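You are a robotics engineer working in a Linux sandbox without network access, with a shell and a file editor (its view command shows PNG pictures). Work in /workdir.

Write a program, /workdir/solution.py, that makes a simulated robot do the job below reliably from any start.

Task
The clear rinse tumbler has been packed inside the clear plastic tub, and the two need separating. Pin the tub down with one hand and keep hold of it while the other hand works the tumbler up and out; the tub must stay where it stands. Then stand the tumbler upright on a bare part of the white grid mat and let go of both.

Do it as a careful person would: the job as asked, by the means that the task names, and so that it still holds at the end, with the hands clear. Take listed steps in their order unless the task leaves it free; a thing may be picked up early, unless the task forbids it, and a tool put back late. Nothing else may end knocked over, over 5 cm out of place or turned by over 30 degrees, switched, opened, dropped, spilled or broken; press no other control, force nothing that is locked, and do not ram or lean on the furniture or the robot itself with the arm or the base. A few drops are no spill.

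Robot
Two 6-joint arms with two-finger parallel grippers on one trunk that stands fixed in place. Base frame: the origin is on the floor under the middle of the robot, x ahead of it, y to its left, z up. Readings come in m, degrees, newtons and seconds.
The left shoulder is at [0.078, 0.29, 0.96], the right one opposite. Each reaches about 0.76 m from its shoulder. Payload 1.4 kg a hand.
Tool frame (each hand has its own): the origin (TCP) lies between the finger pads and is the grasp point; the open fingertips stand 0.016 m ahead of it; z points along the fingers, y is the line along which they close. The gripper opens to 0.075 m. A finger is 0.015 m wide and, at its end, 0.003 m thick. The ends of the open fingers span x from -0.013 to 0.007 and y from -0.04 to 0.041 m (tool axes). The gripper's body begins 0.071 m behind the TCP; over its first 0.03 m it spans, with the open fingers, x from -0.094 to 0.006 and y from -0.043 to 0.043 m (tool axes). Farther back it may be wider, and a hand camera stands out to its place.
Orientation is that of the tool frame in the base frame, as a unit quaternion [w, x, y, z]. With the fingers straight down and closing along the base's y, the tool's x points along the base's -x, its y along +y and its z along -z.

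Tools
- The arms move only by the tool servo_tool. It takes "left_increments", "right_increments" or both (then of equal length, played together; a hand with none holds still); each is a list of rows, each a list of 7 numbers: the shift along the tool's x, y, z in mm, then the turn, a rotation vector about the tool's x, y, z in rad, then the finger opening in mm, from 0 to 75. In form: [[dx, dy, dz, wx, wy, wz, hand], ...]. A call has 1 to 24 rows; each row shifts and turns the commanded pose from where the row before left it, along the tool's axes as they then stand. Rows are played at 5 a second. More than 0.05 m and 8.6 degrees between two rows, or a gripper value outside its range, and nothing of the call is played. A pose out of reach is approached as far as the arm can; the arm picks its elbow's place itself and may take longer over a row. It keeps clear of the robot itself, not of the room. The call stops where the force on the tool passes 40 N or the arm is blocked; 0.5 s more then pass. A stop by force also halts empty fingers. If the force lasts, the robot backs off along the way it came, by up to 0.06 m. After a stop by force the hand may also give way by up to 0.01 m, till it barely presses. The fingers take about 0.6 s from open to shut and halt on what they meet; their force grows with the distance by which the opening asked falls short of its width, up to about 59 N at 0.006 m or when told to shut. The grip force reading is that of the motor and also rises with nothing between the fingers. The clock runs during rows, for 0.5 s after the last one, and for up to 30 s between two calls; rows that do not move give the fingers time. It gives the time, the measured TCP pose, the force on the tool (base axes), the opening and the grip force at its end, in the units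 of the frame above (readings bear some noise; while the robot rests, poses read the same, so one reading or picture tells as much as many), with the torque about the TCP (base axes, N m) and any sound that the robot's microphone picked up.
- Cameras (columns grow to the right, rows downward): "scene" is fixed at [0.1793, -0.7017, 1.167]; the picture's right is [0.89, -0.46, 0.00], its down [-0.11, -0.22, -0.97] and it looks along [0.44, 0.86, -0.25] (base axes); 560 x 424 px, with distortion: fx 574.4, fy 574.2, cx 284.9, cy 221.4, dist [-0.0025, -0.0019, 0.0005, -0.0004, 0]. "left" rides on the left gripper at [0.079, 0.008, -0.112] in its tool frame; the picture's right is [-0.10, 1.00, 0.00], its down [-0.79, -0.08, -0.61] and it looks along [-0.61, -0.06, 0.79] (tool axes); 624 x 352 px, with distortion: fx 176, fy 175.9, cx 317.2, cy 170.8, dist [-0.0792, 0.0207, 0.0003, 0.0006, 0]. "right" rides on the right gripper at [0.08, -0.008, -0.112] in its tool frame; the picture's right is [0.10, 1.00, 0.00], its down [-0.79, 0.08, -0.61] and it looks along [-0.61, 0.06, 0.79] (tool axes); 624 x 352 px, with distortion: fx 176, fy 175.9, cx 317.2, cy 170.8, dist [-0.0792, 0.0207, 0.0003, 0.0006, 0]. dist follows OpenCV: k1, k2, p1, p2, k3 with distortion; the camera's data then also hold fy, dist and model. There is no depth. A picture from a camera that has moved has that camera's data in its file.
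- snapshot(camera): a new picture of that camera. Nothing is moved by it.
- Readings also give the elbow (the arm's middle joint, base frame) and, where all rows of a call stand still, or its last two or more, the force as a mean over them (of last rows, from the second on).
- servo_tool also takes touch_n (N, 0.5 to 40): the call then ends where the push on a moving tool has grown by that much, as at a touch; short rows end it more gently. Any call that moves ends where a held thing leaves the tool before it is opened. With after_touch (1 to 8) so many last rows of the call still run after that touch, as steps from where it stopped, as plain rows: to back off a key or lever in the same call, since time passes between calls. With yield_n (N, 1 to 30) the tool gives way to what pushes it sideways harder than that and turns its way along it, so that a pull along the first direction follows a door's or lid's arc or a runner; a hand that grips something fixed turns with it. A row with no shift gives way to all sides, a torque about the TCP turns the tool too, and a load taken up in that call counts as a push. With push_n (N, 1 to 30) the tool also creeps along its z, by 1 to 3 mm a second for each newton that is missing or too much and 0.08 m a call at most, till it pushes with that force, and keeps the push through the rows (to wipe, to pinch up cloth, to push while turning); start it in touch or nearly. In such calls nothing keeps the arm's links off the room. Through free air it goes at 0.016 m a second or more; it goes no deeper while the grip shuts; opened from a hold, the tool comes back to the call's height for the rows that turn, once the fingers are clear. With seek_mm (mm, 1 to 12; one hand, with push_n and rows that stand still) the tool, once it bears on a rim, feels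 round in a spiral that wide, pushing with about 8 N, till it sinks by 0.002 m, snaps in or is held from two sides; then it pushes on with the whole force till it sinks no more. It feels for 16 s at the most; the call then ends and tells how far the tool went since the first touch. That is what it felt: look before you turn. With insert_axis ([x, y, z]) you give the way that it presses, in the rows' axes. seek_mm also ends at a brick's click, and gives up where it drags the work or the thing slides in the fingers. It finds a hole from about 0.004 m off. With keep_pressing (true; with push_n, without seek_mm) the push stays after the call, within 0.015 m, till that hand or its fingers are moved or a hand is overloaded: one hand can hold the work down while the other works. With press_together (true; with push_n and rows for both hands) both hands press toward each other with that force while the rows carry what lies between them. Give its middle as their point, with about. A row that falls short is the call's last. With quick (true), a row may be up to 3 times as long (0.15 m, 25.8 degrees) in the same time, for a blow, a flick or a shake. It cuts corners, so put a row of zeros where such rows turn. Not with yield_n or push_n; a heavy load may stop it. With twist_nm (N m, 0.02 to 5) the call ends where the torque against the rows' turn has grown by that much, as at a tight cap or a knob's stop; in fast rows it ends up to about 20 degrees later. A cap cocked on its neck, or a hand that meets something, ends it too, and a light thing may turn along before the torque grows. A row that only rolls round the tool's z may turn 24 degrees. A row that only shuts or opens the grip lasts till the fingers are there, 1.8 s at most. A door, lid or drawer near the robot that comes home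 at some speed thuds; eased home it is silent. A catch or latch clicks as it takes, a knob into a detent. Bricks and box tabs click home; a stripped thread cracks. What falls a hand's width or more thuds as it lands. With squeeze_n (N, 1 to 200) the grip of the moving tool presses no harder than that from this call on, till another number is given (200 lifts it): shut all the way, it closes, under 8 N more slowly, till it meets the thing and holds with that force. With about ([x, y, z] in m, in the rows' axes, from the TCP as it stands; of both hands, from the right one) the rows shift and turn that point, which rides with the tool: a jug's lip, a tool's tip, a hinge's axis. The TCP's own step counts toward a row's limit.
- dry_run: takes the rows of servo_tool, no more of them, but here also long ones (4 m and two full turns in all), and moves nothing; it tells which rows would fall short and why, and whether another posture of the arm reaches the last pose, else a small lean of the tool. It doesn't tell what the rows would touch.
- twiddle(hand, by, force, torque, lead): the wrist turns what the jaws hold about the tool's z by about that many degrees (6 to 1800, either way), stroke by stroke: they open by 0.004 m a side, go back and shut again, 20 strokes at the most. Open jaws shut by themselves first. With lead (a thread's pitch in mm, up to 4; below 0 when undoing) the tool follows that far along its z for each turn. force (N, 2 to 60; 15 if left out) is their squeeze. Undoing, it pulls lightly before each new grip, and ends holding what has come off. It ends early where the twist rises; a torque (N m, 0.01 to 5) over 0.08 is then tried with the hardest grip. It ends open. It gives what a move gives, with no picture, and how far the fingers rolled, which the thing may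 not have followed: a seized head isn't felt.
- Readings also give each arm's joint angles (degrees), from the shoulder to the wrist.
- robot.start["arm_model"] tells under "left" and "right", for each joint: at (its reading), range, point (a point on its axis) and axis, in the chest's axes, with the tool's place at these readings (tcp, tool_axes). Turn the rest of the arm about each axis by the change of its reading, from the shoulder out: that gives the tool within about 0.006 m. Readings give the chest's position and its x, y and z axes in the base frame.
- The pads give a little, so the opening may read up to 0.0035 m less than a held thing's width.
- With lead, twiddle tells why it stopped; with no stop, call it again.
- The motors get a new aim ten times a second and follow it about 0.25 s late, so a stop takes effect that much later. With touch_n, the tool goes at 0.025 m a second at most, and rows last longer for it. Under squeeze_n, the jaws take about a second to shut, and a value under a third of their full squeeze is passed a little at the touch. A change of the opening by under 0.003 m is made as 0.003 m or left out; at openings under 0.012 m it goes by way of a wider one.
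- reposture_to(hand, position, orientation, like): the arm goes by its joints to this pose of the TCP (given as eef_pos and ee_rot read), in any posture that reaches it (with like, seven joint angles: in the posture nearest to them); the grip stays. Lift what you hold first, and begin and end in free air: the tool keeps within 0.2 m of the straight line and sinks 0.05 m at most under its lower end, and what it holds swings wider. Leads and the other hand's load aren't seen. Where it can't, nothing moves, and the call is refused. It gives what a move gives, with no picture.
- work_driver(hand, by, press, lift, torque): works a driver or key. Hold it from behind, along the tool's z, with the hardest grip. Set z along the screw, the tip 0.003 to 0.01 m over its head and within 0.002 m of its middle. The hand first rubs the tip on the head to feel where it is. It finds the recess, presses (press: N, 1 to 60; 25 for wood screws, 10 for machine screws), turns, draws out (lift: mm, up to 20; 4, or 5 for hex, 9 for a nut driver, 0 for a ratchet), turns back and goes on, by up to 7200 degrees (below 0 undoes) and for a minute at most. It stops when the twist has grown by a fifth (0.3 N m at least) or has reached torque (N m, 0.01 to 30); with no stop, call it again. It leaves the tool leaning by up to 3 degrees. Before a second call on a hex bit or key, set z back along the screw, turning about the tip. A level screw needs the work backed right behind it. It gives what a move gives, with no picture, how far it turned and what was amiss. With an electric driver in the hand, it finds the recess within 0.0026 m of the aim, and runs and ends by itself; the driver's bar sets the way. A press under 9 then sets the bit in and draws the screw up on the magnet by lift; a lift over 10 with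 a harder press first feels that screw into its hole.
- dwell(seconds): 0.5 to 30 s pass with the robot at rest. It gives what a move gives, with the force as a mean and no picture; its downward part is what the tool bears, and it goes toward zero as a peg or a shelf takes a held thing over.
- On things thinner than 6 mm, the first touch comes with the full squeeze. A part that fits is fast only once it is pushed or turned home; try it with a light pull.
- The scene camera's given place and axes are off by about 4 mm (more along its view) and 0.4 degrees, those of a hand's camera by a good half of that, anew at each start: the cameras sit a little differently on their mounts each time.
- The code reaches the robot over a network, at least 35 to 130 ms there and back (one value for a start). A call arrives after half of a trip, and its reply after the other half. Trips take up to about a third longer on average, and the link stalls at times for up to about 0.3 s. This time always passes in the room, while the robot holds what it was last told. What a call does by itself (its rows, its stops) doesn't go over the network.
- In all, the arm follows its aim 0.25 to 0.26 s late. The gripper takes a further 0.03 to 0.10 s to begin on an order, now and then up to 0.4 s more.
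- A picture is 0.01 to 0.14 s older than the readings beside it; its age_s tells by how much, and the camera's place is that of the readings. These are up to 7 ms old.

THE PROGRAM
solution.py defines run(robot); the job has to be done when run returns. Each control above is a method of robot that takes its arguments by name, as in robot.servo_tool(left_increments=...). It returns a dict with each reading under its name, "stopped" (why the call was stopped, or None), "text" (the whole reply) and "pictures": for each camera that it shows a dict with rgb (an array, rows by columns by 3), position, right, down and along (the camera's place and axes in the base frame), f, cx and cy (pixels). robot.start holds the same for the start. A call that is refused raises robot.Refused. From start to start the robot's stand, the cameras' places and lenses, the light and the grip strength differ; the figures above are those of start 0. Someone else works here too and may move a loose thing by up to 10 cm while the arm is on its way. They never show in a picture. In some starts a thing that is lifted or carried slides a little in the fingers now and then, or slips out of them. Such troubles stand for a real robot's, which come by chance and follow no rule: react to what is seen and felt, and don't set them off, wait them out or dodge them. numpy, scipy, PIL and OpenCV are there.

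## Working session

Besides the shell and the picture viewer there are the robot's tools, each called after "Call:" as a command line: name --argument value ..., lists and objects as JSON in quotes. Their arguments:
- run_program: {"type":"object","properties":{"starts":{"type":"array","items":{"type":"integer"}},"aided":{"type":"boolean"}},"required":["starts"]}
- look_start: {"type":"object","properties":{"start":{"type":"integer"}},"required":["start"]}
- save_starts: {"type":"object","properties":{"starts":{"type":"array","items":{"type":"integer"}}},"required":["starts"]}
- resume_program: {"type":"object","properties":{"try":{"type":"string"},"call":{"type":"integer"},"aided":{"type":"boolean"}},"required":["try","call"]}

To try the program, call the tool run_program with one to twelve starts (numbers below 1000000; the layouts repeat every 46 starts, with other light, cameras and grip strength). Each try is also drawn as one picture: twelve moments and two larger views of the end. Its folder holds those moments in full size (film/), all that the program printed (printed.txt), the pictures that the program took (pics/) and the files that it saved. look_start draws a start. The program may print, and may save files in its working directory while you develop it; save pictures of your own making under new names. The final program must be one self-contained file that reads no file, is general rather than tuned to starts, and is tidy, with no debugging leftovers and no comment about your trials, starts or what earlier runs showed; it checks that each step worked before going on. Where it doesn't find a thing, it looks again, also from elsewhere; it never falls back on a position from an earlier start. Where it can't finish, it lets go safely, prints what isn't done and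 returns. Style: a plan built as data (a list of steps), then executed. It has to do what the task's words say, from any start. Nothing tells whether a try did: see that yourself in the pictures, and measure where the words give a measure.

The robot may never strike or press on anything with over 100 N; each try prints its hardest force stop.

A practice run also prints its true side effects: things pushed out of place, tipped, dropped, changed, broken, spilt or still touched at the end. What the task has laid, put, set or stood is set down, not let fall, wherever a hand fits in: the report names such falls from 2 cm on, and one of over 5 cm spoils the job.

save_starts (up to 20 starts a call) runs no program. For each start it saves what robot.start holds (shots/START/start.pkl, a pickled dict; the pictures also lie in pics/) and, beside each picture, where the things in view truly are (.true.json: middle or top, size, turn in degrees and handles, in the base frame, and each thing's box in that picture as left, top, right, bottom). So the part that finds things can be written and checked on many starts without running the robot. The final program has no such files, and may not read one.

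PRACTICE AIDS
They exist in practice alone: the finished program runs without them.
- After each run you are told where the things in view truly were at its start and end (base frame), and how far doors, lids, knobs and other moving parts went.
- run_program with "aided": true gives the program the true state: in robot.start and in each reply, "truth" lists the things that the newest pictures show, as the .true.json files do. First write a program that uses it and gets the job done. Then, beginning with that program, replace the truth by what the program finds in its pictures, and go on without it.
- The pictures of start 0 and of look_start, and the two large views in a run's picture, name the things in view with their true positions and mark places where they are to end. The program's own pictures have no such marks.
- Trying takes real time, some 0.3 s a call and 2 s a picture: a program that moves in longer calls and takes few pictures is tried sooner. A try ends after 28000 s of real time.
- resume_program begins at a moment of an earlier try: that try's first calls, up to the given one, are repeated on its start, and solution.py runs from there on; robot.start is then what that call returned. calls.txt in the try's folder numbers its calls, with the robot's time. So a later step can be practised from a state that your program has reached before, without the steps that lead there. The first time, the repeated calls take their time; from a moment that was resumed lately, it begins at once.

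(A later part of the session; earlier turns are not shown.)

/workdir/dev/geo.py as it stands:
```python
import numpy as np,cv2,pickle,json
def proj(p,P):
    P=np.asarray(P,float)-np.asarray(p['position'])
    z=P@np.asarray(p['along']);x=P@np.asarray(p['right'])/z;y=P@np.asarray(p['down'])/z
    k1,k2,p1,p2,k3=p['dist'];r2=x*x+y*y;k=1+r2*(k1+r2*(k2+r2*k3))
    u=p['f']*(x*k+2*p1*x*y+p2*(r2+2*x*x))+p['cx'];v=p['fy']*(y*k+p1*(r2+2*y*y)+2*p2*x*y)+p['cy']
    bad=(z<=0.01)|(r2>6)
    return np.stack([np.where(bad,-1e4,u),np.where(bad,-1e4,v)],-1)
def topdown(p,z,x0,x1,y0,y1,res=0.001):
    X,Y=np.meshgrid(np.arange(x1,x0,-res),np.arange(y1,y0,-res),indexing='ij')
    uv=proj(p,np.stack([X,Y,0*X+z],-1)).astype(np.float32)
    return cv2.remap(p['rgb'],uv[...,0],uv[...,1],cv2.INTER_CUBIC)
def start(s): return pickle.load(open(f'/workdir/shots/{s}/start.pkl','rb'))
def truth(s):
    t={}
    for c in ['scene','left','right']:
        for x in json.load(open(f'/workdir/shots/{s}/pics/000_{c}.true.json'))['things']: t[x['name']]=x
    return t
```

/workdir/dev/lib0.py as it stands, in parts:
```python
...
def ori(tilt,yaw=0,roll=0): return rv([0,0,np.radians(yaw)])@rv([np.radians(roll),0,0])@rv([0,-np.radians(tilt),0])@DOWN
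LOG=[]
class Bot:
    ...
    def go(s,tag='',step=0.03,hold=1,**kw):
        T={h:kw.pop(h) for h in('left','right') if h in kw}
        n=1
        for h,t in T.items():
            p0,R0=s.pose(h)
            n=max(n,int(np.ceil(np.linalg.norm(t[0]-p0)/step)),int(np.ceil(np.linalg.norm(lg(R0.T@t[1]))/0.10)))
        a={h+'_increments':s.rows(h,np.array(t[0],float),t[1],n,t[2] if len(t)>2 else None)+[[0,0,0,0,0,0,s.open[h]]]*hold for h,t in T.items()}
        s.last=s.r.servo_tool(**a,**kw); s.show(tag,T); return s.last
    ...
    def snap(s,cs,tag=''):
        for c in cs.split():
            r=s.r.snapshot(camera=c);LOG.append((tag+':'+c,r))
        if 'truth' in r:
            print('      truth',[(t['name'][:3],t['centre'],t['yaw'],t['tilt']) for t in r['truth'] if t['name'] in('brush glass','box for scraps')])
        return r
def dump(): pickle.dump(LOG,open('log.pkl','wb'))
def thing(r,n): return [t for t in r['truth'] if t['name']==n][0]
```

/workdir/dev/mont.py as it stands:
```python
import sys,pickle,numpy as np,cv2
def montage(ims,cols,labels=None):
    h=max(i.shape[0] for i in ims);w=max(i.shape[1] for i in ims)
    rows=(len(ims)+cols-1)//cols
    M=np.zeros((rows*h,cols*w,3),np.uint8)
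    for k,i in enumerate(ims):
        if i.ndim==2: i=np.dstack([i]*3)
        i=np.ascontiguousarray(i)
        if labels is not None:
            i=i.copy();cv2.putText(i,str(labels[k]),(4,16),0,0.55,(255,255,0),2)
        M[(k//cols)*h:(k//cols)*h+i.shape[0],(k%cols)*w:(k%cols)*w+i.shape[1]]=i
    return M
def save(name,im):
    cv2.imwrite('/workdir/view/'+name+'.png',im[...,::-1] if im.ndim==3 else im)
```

Call:
run_program --starts '[1,2,5]' --aided true

```text
start 1: the program ran to its end; ended at 21 s after 27 calls; force stops 0; side effects: scrap box was pushed out of place; brush glass is still touched; picture: runs/006_start1/film.png
truly, at the start (base frame, m): box for scraps middle [0.395, -0.03, 0.79], turned 90.0 degrees; brush glass middle [0.395, -0.005, 0.811], turned 90.0 degrees; grid mat middle [0.604, 0.05, 0.761], turned 90.0 degrees; lid middle [0.32, -0.27, 0.773], turned 90.0 degrees; lid of the pale pink ink cube middle [0.553, 0.26, 0.778], turned 102.0 degrees; pale pink ink cube middle [0.553, 0.26, 0.772], turned 102.0 degrees; lid of the blush ink cube middle [0.596, -0.206, 0.776], turned 60.0 degrees; blush ink cube middle [0.596, -0.206, 0.77], turned 60.0 degrees; sealed pack of lily dies middle [0.563, 0.297, 0.762], turned 86.0 degrees; lid of the clear case of red inks middle [0.639, -0.231, 0.781], turned to -0.0 degrees (shut 0.0, open 150.0); clear case of red inks middle [0.631, -0.226, 0.766], turned 60.0 degrees; bar magnet middle [0.442, -0.461, 0.769], turned 90.0 degrees; oblong acrylic block middle [0.638, 0.152, 0.767], turned 83.0 degrees; lid of the vermilion ink cube middle [0.656, -0.241, 0.776], turned 150.0 degrees; solid lily stamp middle [0.604, 0.328, 0.763], turned 22.0 degrees; sheet of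 card with two stamped lilies middle [0.636, -0.004, 0.762], its own corners [[0.774, -0.114, 0.762], [0.777, 0.101, 0.762], [0.498, 0.106, 0.762], [0.494, -0.11, 0.762]], 100% lying open
truly, at the end (base frame, m): box for scraps middle [0.381, -0.017, 0.846], turned 91.0 degrees; brush glass middle [0.383, 0.006, 0.883], turned 92.0 degrees; grid mat middle [0.604, 0.05, 0.761], turned 90.0 degrees; lid middle [0.32, -0.27, 0.773], turned 90.0 degrees; lid of the blush ink cube middle [0.596, -0.206, 0.776], turned 60.0 degrees; blush ink cube middle [0.596, -0.206, 0.77], turned 60.0 degrees; lid of the clear case of red inks middle [0.639, -0.231, 0.781], turned to -0.0 degrees (shut 0.0, open 150.0); clear case of red inks middle [0.631, -0.226, 0.766], turned 60.0 degrees; sheet of card with two stamped lilies middle [0.636, -0.004, 0.762], its own corners [[0.774, -0.114, 0.762], [0.777, 0.101, 0.762], [0.498, 0.106, 0.762], [0.494, -0.11, 0.762]], 100% lying open; lid of the pale pink ink cube middle [0.553, 0.26, 0.778], turned 102.0 degrees; lid of the vermilion ink cube middle [0.656, -0.241, 0.776], turned 150.0 degrees; pale pink ink cube middle [0.553, 0.26, 0.772], turned 102.0 degrees; oblong acrylic block middle [0.638, 0.152, 0.767], turned 83.0 degrees; vermilion ink cube middle [0.656, -0.241, 0.77], turned 150.0 degrees; lid of the coral ink cube middle [0.697, -0.189, 0.775], turned -46.0 degrees; lid of the ruby ink cube middle [0.685, -0.257, 0.776], turned -120.0 degrees
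truly, parts that move: lid of the clear case of red inks turns from 0 (shut) to 150 (open) degrees: -0 at the start, -0 to -0 on the way, -0 at the end
.2  0.4] F [0.0, 1.3, 1.6] w 0.04 g 0.0
    r [ 0.3952 -0.1467  0.9295] e [ 0.2  0.3 -0.5] [ 0.4  0.3 -0. ] F [2.0, 2.4, 1.1] w 0.03 g 0.1
      truth [('box', [0.395, -0.03, 0.79], 90.0, 0), ('bru', [0.395, -0.005, 0.811], 90.0, 0)]
[pinch] t=9.6 stopped=None []
    l [0.3935 0.0291 0.846 ] e [-0.5 -1.2 -1.9] [-0.2  0.2 -0.2] F [-2.6, 1.2, 3.6] w 0.005 g 30.8
    r [ 0.3951 -0.1468  0.9294] e [ 0.1  0.2 -0.6] [ 0.4  0.3 -0. ] F [3.0, 2.8, 0.3] w 0.03 g 0.1
      truth [('box', [0.398, -0.031, 0.79], 92.0, 0), ('bru', [0.397, -0.007, 0.812], 92.0, 0)]
[lift] t=11.3 stopped=None []
    l [0.3914 0.0303 0.8477] e [-2.1  1.2 -8.3] [ 0.6  0.6 -0.1] F [-3.4, 3.3, -1.8] w 0.005 g 30.1
    r [ 0.395  -0.1469  0.9294] e [ 0.   0.1 -0.6] [ 0.4  0.3 -0. ] F [2.4, 0.2, 1.2] w 0.03 g 0.1
      truth [('box', [0.395, -0.029, 0.791], 92.0, 0), ('bru', [0.394, -0.005, 0.813], 92.0, 1)]
[lift] t=13.1 stopped=None []
    l [0.3874 0.0343 0.8507] e [-4.  4. -7.] [1.2 1.4 0. ] F [-1.9, 2.0, -2.6] w 0.005 g 30.8
    r [ 0.395  -0.1469  0.9293] e [ 0.   0.1 -0.7] [ 0.4  0.3 -0. ] F [1.8, 2.3, 0.8] w 0.03 g 0.0
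      truth [('box', [0.389, -0.023, 0.791], 92.0, 1), ('bru', [0.389, 0.0, 0.815], 92.0, 3)]
[lift] t=14.8 stopped=None []
    l [0.3836 0.0382 0.8533] e [-3.8  3.9 -7.4] [ 1.1  1.  -0. ] F [0.2, 0.4, -3.4] w 0.005 g 30.9
    r [ 0.395  -0.147   0.9293] e [ 0.   0.  -0.7] [ 0.4  0.3 -0. ] F [1.8, 1.4, 1.0] w 0.03 g 0.0
      truth [('box', [0.384, -0.018, 0.792], 92.0, 2), ('bru', [0.384, 0.005, 0.816], 92.0, 5)]
[lift] t=16.4 stopped=None []
    l [0.3831 0.0389 0.8612] e [-0.5  0.7 -2.1] [0.3 0.4 0.1] F [0.6, -0.8, -4.8] w 0.005 g 30.7
    r [ 0.395  -0.1471  0.9294] e [ 0.  -0.1 -0.6] [ 0.4  0.3 -0. ] F [2.6, 1.5, 1.4] w 0.03 g 0.1
      truth [('box', [0.383, -0.018, 0.796], 92.0, 5), ('bru', [0.384, 0.005, 0.823], 92.0, 5)]
[lift] t=18.1 stopped=None []
    l [0.3838 0.0384 0.8721] e [ 0.7 -0.5  0.9] [ 0.   0.  -0.1] F [-0.3, -1.0, -6.0] w 0.005 g 30.3
    r [ 0.3949 -0.1471  0.9293] e [-0.1 -0.1 -0.7] [ 0.4  0.3 -0. ] F [2.1, 1.9, 0.1] w 0.03 g 0.1
      truth [('box', [0.383, -0.019, 0.803], 91.0, 11), ('bru', [0.384, 0.005, 0.835], 92.0, 5)]
[lift] t=20.3 stopped=None []
    l [0.382  0.04   0.9207] e [-1.8  1.6 -1.4] [ 0.1  0.1 -0.1] F [-0.3, 0.6, -6.2] w 0.005 g 30.6
    r [ 0.3949 -0.1472  0.9293] e [-0.1 -0.2 -0.7] [ 0.4  0.3 -0. ] F [1.2, 1.8, 0.7] w 0.03 g 0.1
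      truth [('box', [0.381, -0.017, 0.847], 91.0, 19), ('bru', [0.383, 0.006, 0.883], 92.0, 5)]

start 2: the program ran to its end; ended at 21 s after 27 calls; force stops 0; side effects: scrap box was pushed out of place; scrap box is still touched; brush glass is still touched; scrap box does not stay where it was left; picture: runs/006_start2/film.png
truly, at the start (base frame, m): box for scraps middle [0.445, 0.02, 0.79], turned 90.0 degrees; brush glass middle [0.445, 0.045, 0.811], turned 90.0 degrees; grid mat middle [0.654, 0.1, 0.761], turned 90.0 degrees; lid middle [0.37, -0.22, 0.773], turned 90.0 degrees; lid of the pale pink ink cube middle [0.603, 0.31, 0.778], turned 102.0 degrees; pale pink ink cube middle [0.603, 0.31, 0.772], turned 102.0 degrees; sealed pack of lily dies middle [0.613, 0.347, 0.762], turned 86.0 degrees
truly, at the end (base frame, m): box for scraps middle [0.437, 0.037, 0.848], turned 99.0 degrees; brush glass middle [0.435, 0.06, 0.882], turned 100.0 degrees; grid mat middle [0.654, 0.1, 0.761], turned 90.0 degrees; lid middle [0.37, -0.22, 0.773], turned 90.0 degrees; lid of the blush ink cube middle [0.646, -0.156, 0.776], turned 60.0 degrees; blush ink cube middle [0.646, -0.156, 0.77], turned 60.0 degrees; sheet of card with two stamped lilies middle [0.686, 0.046, 0.762], its own corners [[0.824, -0.064, 0.762], [0.827, 0.151, 0.762], [0.548, 0.156, 0.762], [0.544, -0.06, 0.762]], 100% lying open; lid of the clear case of red inks middle [0.689, -0.181, 0.781], turned to -0.0 degrees (shut 0.0, open 150.0); clear case of red inks middle [0.681, -0.176, 0.766], turned 60.0 degrees; lid of the pale pink ink cube middle [0.603, 0.31, 0.778], turned 102.0 degrees; pale pink ink cube middle [0.603, 0.31, 0.772], turned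 102.0 degrees; oblong acrylic block middle [0.688, 0.202, 0.767], turned 83.0 degrees; lid of the vermilion ink cube middle [0.706, -0.191, 0.776], turned 150.0 degrees; vermilion ink cube middle [0.706, -0.191, 0.77], turned 150.0 degrees; lid of the coral ink cube middle [0.747, -0.139, 0.775], turned -46.0 degrees; lid of the ruby ink cube middle [0.735, -0.207, 0.776], turned -120.0 degrees
truly, parts that move: lid of the clear case of red inks turns from 0 (shut) to 150 (open) degrees: -0 at the start, -0 to -0 on the way, -0 at the end
] w 0.04 g 0.1
    r [ 0.4432 -0.0965  0.9338] e [-1.8  0.5  3.8] [ 0.4  0.  -0. ] F [-2.1, -1.0, 0.7] w 0.0298 g 0.1
      truth [('box', [0.445, 0.02, 0.79], 90.0, 0), ('bru', [0.445, 0.045, 0.811], 90.0, 0)]
[pinch] t=9.9 stopped=None []
    l [0.4447 0.0769 0.8453] e [ 0.2 -1.6 -1.3] [-0.6  0.1 -0.1] F [0.8, -0.9, 4.2] w 0.0054 g 27.5
    r [ 0.4432 -0.0965  0.9337] e [-1.8  0.5  3.7] [ 0.4  0.  -0. ] F [-1.4, -1.0, 0.6] w 0.0298 g 0.1
      truth [('box', [0.456, 0.024, 0.79], 100.0, 0), ('bru', [0.452, 0.048, 0.812], 100.0, 0)]
[lift] t=11.7 stopped=None []
    l [0.4428 0.0782 0.847 ] e [-1.9  1.3 -8.3] [0.4 0.6 0.1] F [-2.7, 1.6, -0.7] w 0.0054 g 27.9
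    r [ 0.4432 -0.0965  0.9336] e [-1.8  0.5  3.6] [ 0.4  0.  -0. ] F [-1.6, -1.3, 1.0] w 0.0298 g 0.1
      truth [('box', [0.454, 0.025, 0.791], 100.0, 0), ('bru', [0.45, 0.05, 0.813], 100.0, 1)]
[lift] t=13.3 stopped=None []
    l [0.4372 0.082  0.8499] e [-5.6  3.8 -7.1] [1.3 1.5 0. ] F [-2.4, 1.5, -2.8] w 0.0054 g 27.5
    r [ 0.4432 -0.0965  0.9335] e [-1.8  0.5  3.5] [ 0.4  0.  -0. ] F [-1.8, -1.0, 0.5] w 0.0298 g 0.1
      truth [('box', [0.447, 0.031, 0.791], 100.0, 2), ('bru', [0.443, 0.055, 0.815], 100.0, 3)]
[lift] t=15.0 stopped=None []
    l [0.4331 0.0848 0.8527] e [-4.1  2.8 -7.2] [ 0.7  1.2 -0.1] F [-1.2, 0.5, -4.6] w 0.0054 g 27.7
    r [ 0.4432 -0.0966  0.9335] e [-1.8  0.4  3.5] [ 0.4  0.  -0. ] F [-1.6, -1.3, 0.1] w 0.0298 g 0.0
      truth [('box', [0.441, 0.035, 0.792], 100.0, 3), ('bru', [0.438, 0.058, 0.817], 100.0, 4)]
[lift] t=16.6 stopped=None []
    l [0.4322 0.085  0.8596] e [-0.9  0.2 -3.1] [0.3 0.5 0.1] F [0.3, -0.1, -5.1] w 0.0054 g 27.6
    r [ 0.4432 -0.0966  0.9334] e [-1.8  0.4  3.4] [ 0.4  0.  -0. ] F [-1.7, 0.0, 1.2] w 0.0298 g 0.0
      truth [('box', [0.44, 0.035, 0.796], 100.0, 5), ('bru', [0.437, 0.059, 0.824], 100.0, 5)]
[lift] t=18.3 stopped=None []
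    l [0.4325 0.0854 0.8696] e [0.3 0.4 0. ] [0. 0. 0.] F [0.1, 0.4, -4.6] w 0.0054 g 28.3
    r [ 0.4433 -0.0966  0.9334] e [-1.7  0.4  3.4] [ 0.2  0.  -0.1] F [-1.3, -0.7, 0.1] w 0.0298 g 0.0
      truth [('box', [0.44, 0.035, 0.802], 99.0, 10), ('bru', [0.437, 0.058, 0.833], 100.0, 5)]
[lift] t=20.5 stopped=None []
    l [0.4306 0.0869 0.9185] e [-1.9  1.5 -1.1] [ 0.1  0.2 -0.1] F [1.0, 0.0, -6.1] w 0.0055 g 28.2
    r [ 0.4436 -0.0965  0.9334] e [-1.4  0.5  3.4] [ 0.2  0.  -0.1] F [-1.3, -0.5, 0.3] w 0.0298 g 0.2
      truth [('box', [0.437, 0.037, 0.848], 99.0, 15), ('bru', [0.435, 0.06, 0.882], 100.0, 5)]

start 5: the program ran to its end; ended at 22 s after 27 calls; force stops 0; side effects: scrap box was pushed out of place; scrap box is still touched; brush glass is still touched; scrap box does not stay where it was left; picture: runs/006_start5/film.png
truly, at the start (base frame, m): box for scraps middle [0.495, -0.03, 0.79], turned 90.0 degrees; brush glass middle [0.495, -0.005, 0.811], turned 90.0 degrees; grid mat middle [0.704, 0.05, 0.761], turned 90.0 degrees; lid middle [0.42, -0.27, 0.773], turned 90.0 degrees; lid of the pale pink ink cube middle [0.653, 0.26, 0.778], turned 102.0 degrees; pale pink ink cube middle [0.653, 0.26, 0.772], turned 102.0 degrees
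truly, at the end (base frame, m): box for scraps middle [0.492, -0.012, 0.852], turned 100.0 degrees; brush glass middle [0.49, 0.011, 0.888], turned 100.0 degrees; grid mat middle [0.704, 0.05, 0.761], turned 90.0 degrees; lid middle [0.42, -0.27, 0.773], turned 90.0 degrees; lid of the blush ink cube middle [0.696, -0.206, 0.776], turned 60.0 degrees; blush ink cube middle [0.696, -0.206, 0.77], turned 60.0 degrees; sheet of card with two stamped lilies middle [0.736, -0.004, 0.762], its own corners [[0.874, -0.114, 0.762], [0.877, 0.102, 0.762], [0.598, 0.106, 0.762], [0.595, -0.11, 0.762]], 100% lying open; lid of the clear case of red inks middle [0.739, -0.231, 0.781], turned to -0.0 degrees (shut 0.0, open 150.0); lid of the pale pink ink cube middle [0.653, 0.26, 0.778], turned 102.0 degrees; clear case of red inks middle [0.731, -0.226, 0.766], turned 60.0 degrees; pale pink ink cube middle [0.653, 0.26, 0.772], turned 102.0 degrees; oblong acrylic block middle [0.738, 0.152, 0.767], turned 83.0 degrees; lid of the vermilion ink cube middle [0.756, -0.241, 0.776], turned 150.0 degrees; lid of the coral ink cube middle [0.797, -0.189, 0.775], turned -46.0 degrees; sealed pack of lily dies middle [0.663, 0.297, 0.762], turned 86.0 degrees; lid of the ruby ink cube middle [0.785, -0.257, 0.776], turned -120.0 degrees
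truly, parts that move: lid of the clear case of red inks turns from 0 (shut) to 150 (open) degrees: -0 at the start, -0 to -0 on the way, -0 at the end
w 0.04 g 0.0
    r [ 0.4901 -0.1469  0.9318] e [-4.9  0.1  1.8] [0.2 0.4 0. ] F [-4.1, -1.2, -1.6] w 0.0305 g 0.1
      truth [('box', [0.495, -0.03, 0.79], 90.0, 0), ('bru', [0.495, -0.005, 0.811], 90.0, 0)]
[pinch] t=10.5 stopped=None []
    l [0.4957 0.0262 0.8455] e [ 0.5 -1.  -1.5] [-0.3 -0.2 -0.1] F [-3.3, 2.6, 1.2] w 0.0053 g 28.5
    r [ 0.4903 -0.1469  0.9319] e [-4.7  0.1  1.9] [0.2 0.4 0. ] F [-4.1, -1.1, -1.2] w 0.0305 g 0.0
      truth [('box', [0.507, -0.024, 0.79], 100.0, 0), ('bru', [0.502, 0.001, 0.813], 100.0, 0)]
[lift] t=12.3 stopped=None []
    l [0.4935 0.0272 0.8474] e [-2.2  1.  -8.1] [0.4 0.8 0.1] F [-4.5, 4.3, -1.3] w 0.0053 g 28.4
    r [ 0.4906 -0.1471  0.9318] e [-4.4 -0.1  1.8] [0.2 0.4 0. ] F [-4.7, -1.4, -0.9] w 0.0305 g 0.1
      truth [('box', [0.504, -0.022, 0.791], 101.0, 1), ('bru', [0.5, 0.003, 0.814], 101.0, 1)]
[lift] t=14.1 stopped=None []
    l [0.4874 0.0314 0.8503] e [-6.1  4.2 -7.1] [1.2 1.6 0. ] F [-5.5, 5.2, -2.9] w 0.0053 g 28.2
    r [ 0.4907 -0.1471  0.9318] e [-4.3 -0.1  1.8] [0.2 0.4 0. ] F [-4.3, -1.6, -0.5] w 0.0305 g 0.0
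      truth [('box', [0.496, -0.015, 0.791], 100.0, 2), ('bru', [0.493, 0.008, 0.816], 100.0, 4)]
[lift] t=15.8 stopped=None []
    l [0.4859 0.0329 0.8543] e [-1.5  1.5 -6. ] [ 0.4  0.6 -0. ] F [-4.7, 3.2, -4.1] w 0.0053 g 28.2
    r [ 0.4908 -0.1471  0.9318] e [-4.2 -0.1  1.8] [0.2 0.4 0. ] F [-4.2, -1.1, -0.2] w 0.0305 g 0.1
      truth [('box', [0.493, -0.014, 0.793], 100.0, 3), ('bru', [0.49, 0.009, 0.819], 100.0, 4)]
[lift] t=17.6 stopped=None []
    l [0.485  0.033  0.8614] e [-0.9  0.1 -2.9] [0.2 0.2 0. ] F [-2.6, 2.9, -4.8] w 0.0053 g 28.1
    r [ 0.4909 -0.1471  0.9319] e [-4.1 -0.1  1.9] [0.2 0.3 0. ] F [-3.8, -1.2, -0.2] w 0.0305 g 0.0
      truth [('box', [0.492, -0.014, 0.797], 100.0, 6), ('bru', [0.49, 0.01, 0.826], 100.0, 5)]
[lift] t=19.3 stopped=None []
    l [0.4853 0.0333 0.8707] e [ 0.3  0.3 -0.7] [-0.   0.2  0. ] F [-2.9, 2.0, -5.0] w 0.0053 g 28.7
    r [ 0.4909 -0.1471  0.9319] e [-4.1 -0.1  1.9] [0.2 0.3 0. ] F [-4.2, -0.6, -0.9] w 0.0305 g 0.0
      truth [('box', [0.492, -0.014, 0.803], 100.0, 10), ('bru', [0.49, 0.01, 0.835], 100.0, 5)]
[lift] t=21.6 stopped=None []
    l [0.4853 0.0341 0.924 ] e [0.  0.8 3.3] [-0.1 -0.4 -0. ] F [-3.9, 2.9, -5.6] w 0.0053 g 28.7
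    r [ 0.491  -0.1472  0.9319] e [-4.  -0.2  1.9] [0.2 0.3 0. ] F [-3.9, -1.3, -1.2] w 0.0305 g 0.1
      truth [('box', [0.492, -0.012, 0.852], 100.0, 16), ('bru', [0.49, 0.011, 0.888], 100.0, 5)]
```

```bash
cd /workdir; cat >> dev/geo.py <<'E'
def pic(run,name):
    d=f'/workdir/runs/{run}/pics/{name}'
    p=json.load(open(d+'.json'));p['rgb']=np.ascontiguousarray(cv2.imread(d+'.png')[...,::-1]);return p
def stretch(im,lo=2,hi=98):
    a,b=np.percentile(im,[lo,hi]);return np.clip((im.astype(float)-a)/(b-a)*255,0,255).astype(np.uint8)
E
python3 -c "
import sys;sys.path.insert(0,'dev')
from mont import *;from geo import *
ims=[]
for r,n,x,y in [('005_start14','003_right',310,15),('005_start14','009_right',310,45),('006_start2','002_left',150,20),('006_start5','003_right',320,20)]:
    p=pic(r,n);ims.append(cv2.resize(stretch(p['rgb'][y:y+140,x:x+230],12,99),None,fx=4,fy=4,interpolation=cv2.INTER_CUBIC))
save('m',montage(ims,2))
print(cv2.createLineSegmentDetector)
"
```

```text
<built-in function createLineSegmentDetector>
```

View /workdir/view/m.png

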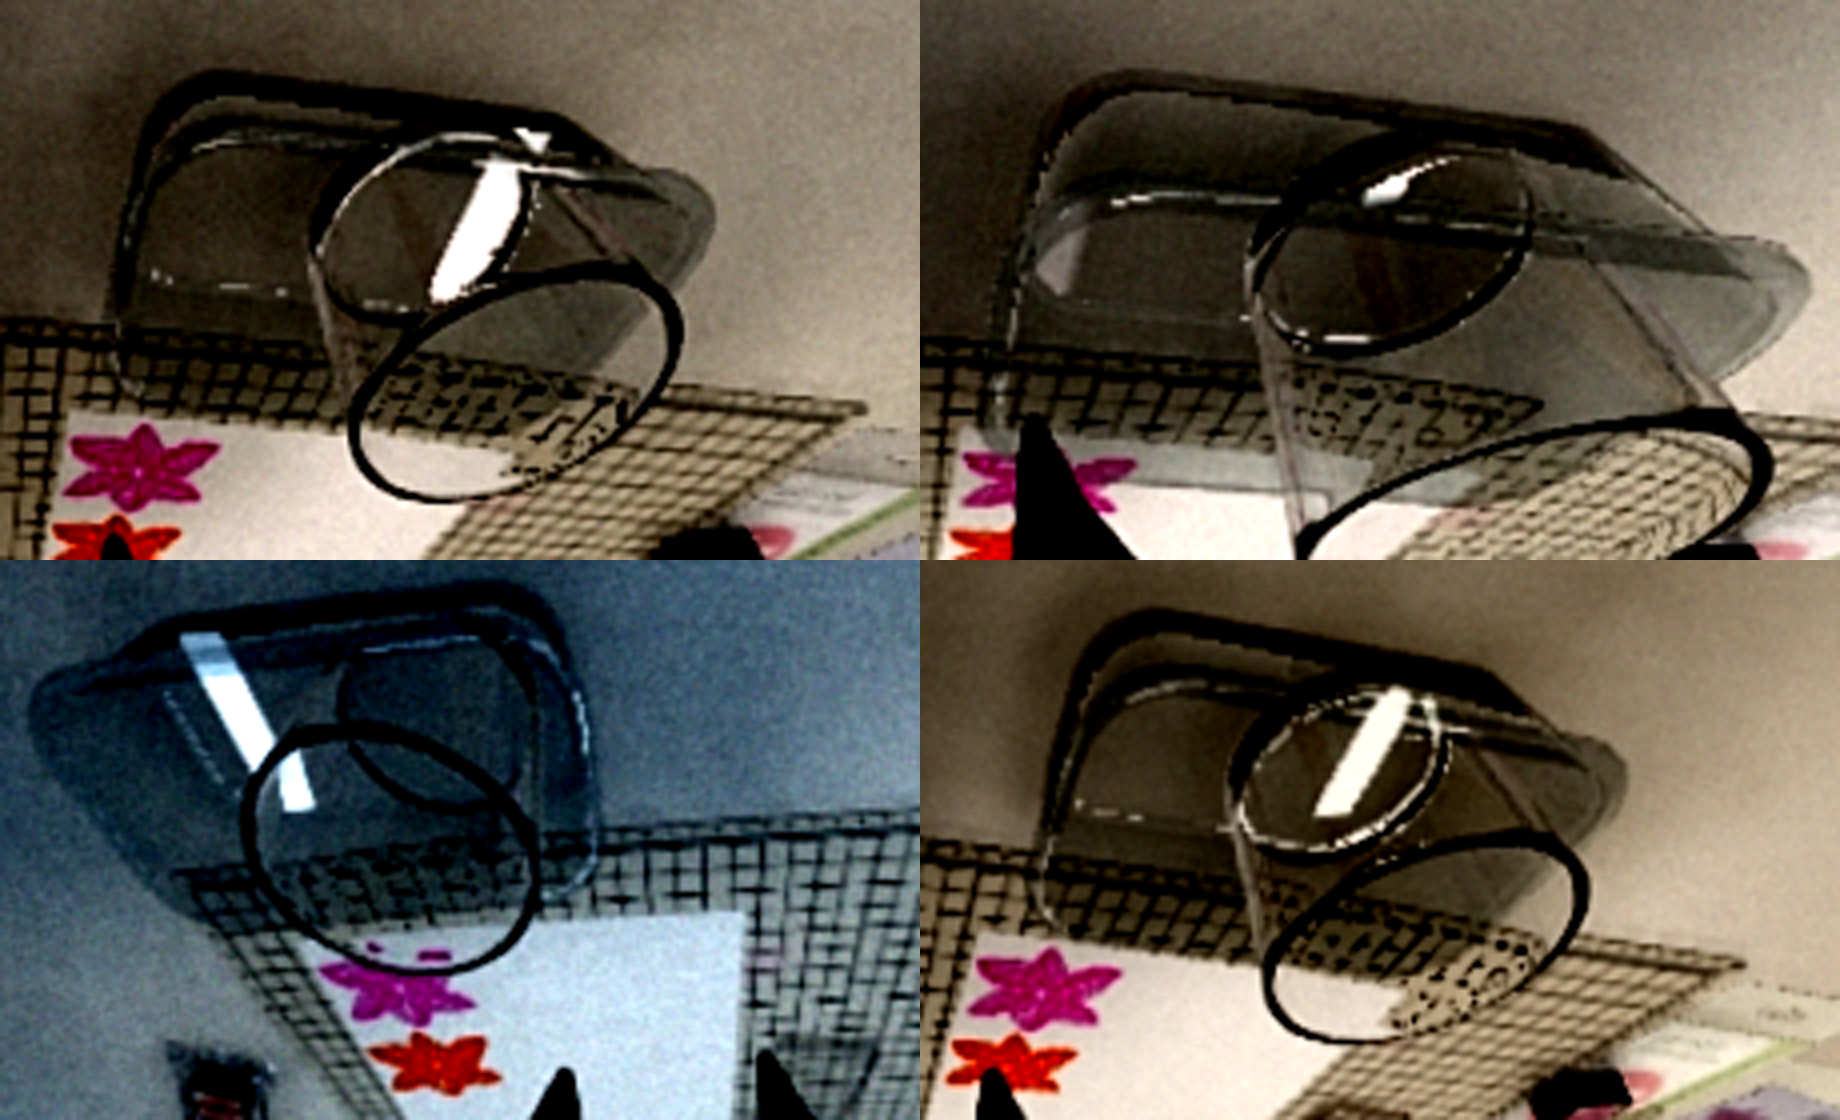

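```bash
cd /workdir; sed -i 's/^LOG=\[\]/LOG=[]\nimport builtins\n_F=[]\ndef print(*a):\n    if not _F: _F.append(open("out.txt","w"))\n    builtins.print(*a,file=_F[0],flush=True)/' dev/lib0.py
cat > dev/e4.py <<'E'
def run(robot):
    b=Bot(robot);A=np.array
    g=np.array(thing(robot.start,'brush glass')['centre']);t=np.array(thing(robot.start,'box for scraps')['centre'])
    LOG.append(('start',robot.start))
    try:
        R=ori(27)
        z=lambda v:A([0,0,v])
        b.go('survey',left=(A([0.39,0.14,0.97]),ori(20),25),right=(A([0.39,-0.14,0.97]),ori(20),25))
        r=b.snap('left right scene','survey')
        b.go('mat',left=(A([t[0]+0.11,t[1]+0.205,0.91]),R),right=(A([t[0],t[1]-0.077,0.92]),R))
        b.snap('left','mat');r=b.snap('right','hi')
        g=np.array(thing(r,'brush glass')['centre']);t=np.array(thing(r,'box for scraps')['centre'])
        L=A([g[0],g[1]+0.037,0]);T=A([t[0],t[1]-0.077,0])
        b.go('hi',left=(L+z(0.95),R),right=(T+z(0.86),R))
        b.snap('left','hi');b.snap('right','lo')
        b.go('lo',left=(L+z(0.89),R))
        b.snap('left scene','lo')
    finally: dump()
E
cat dev/lib0.py dev/e4.py > solution.py
```

```text
(no output)
```

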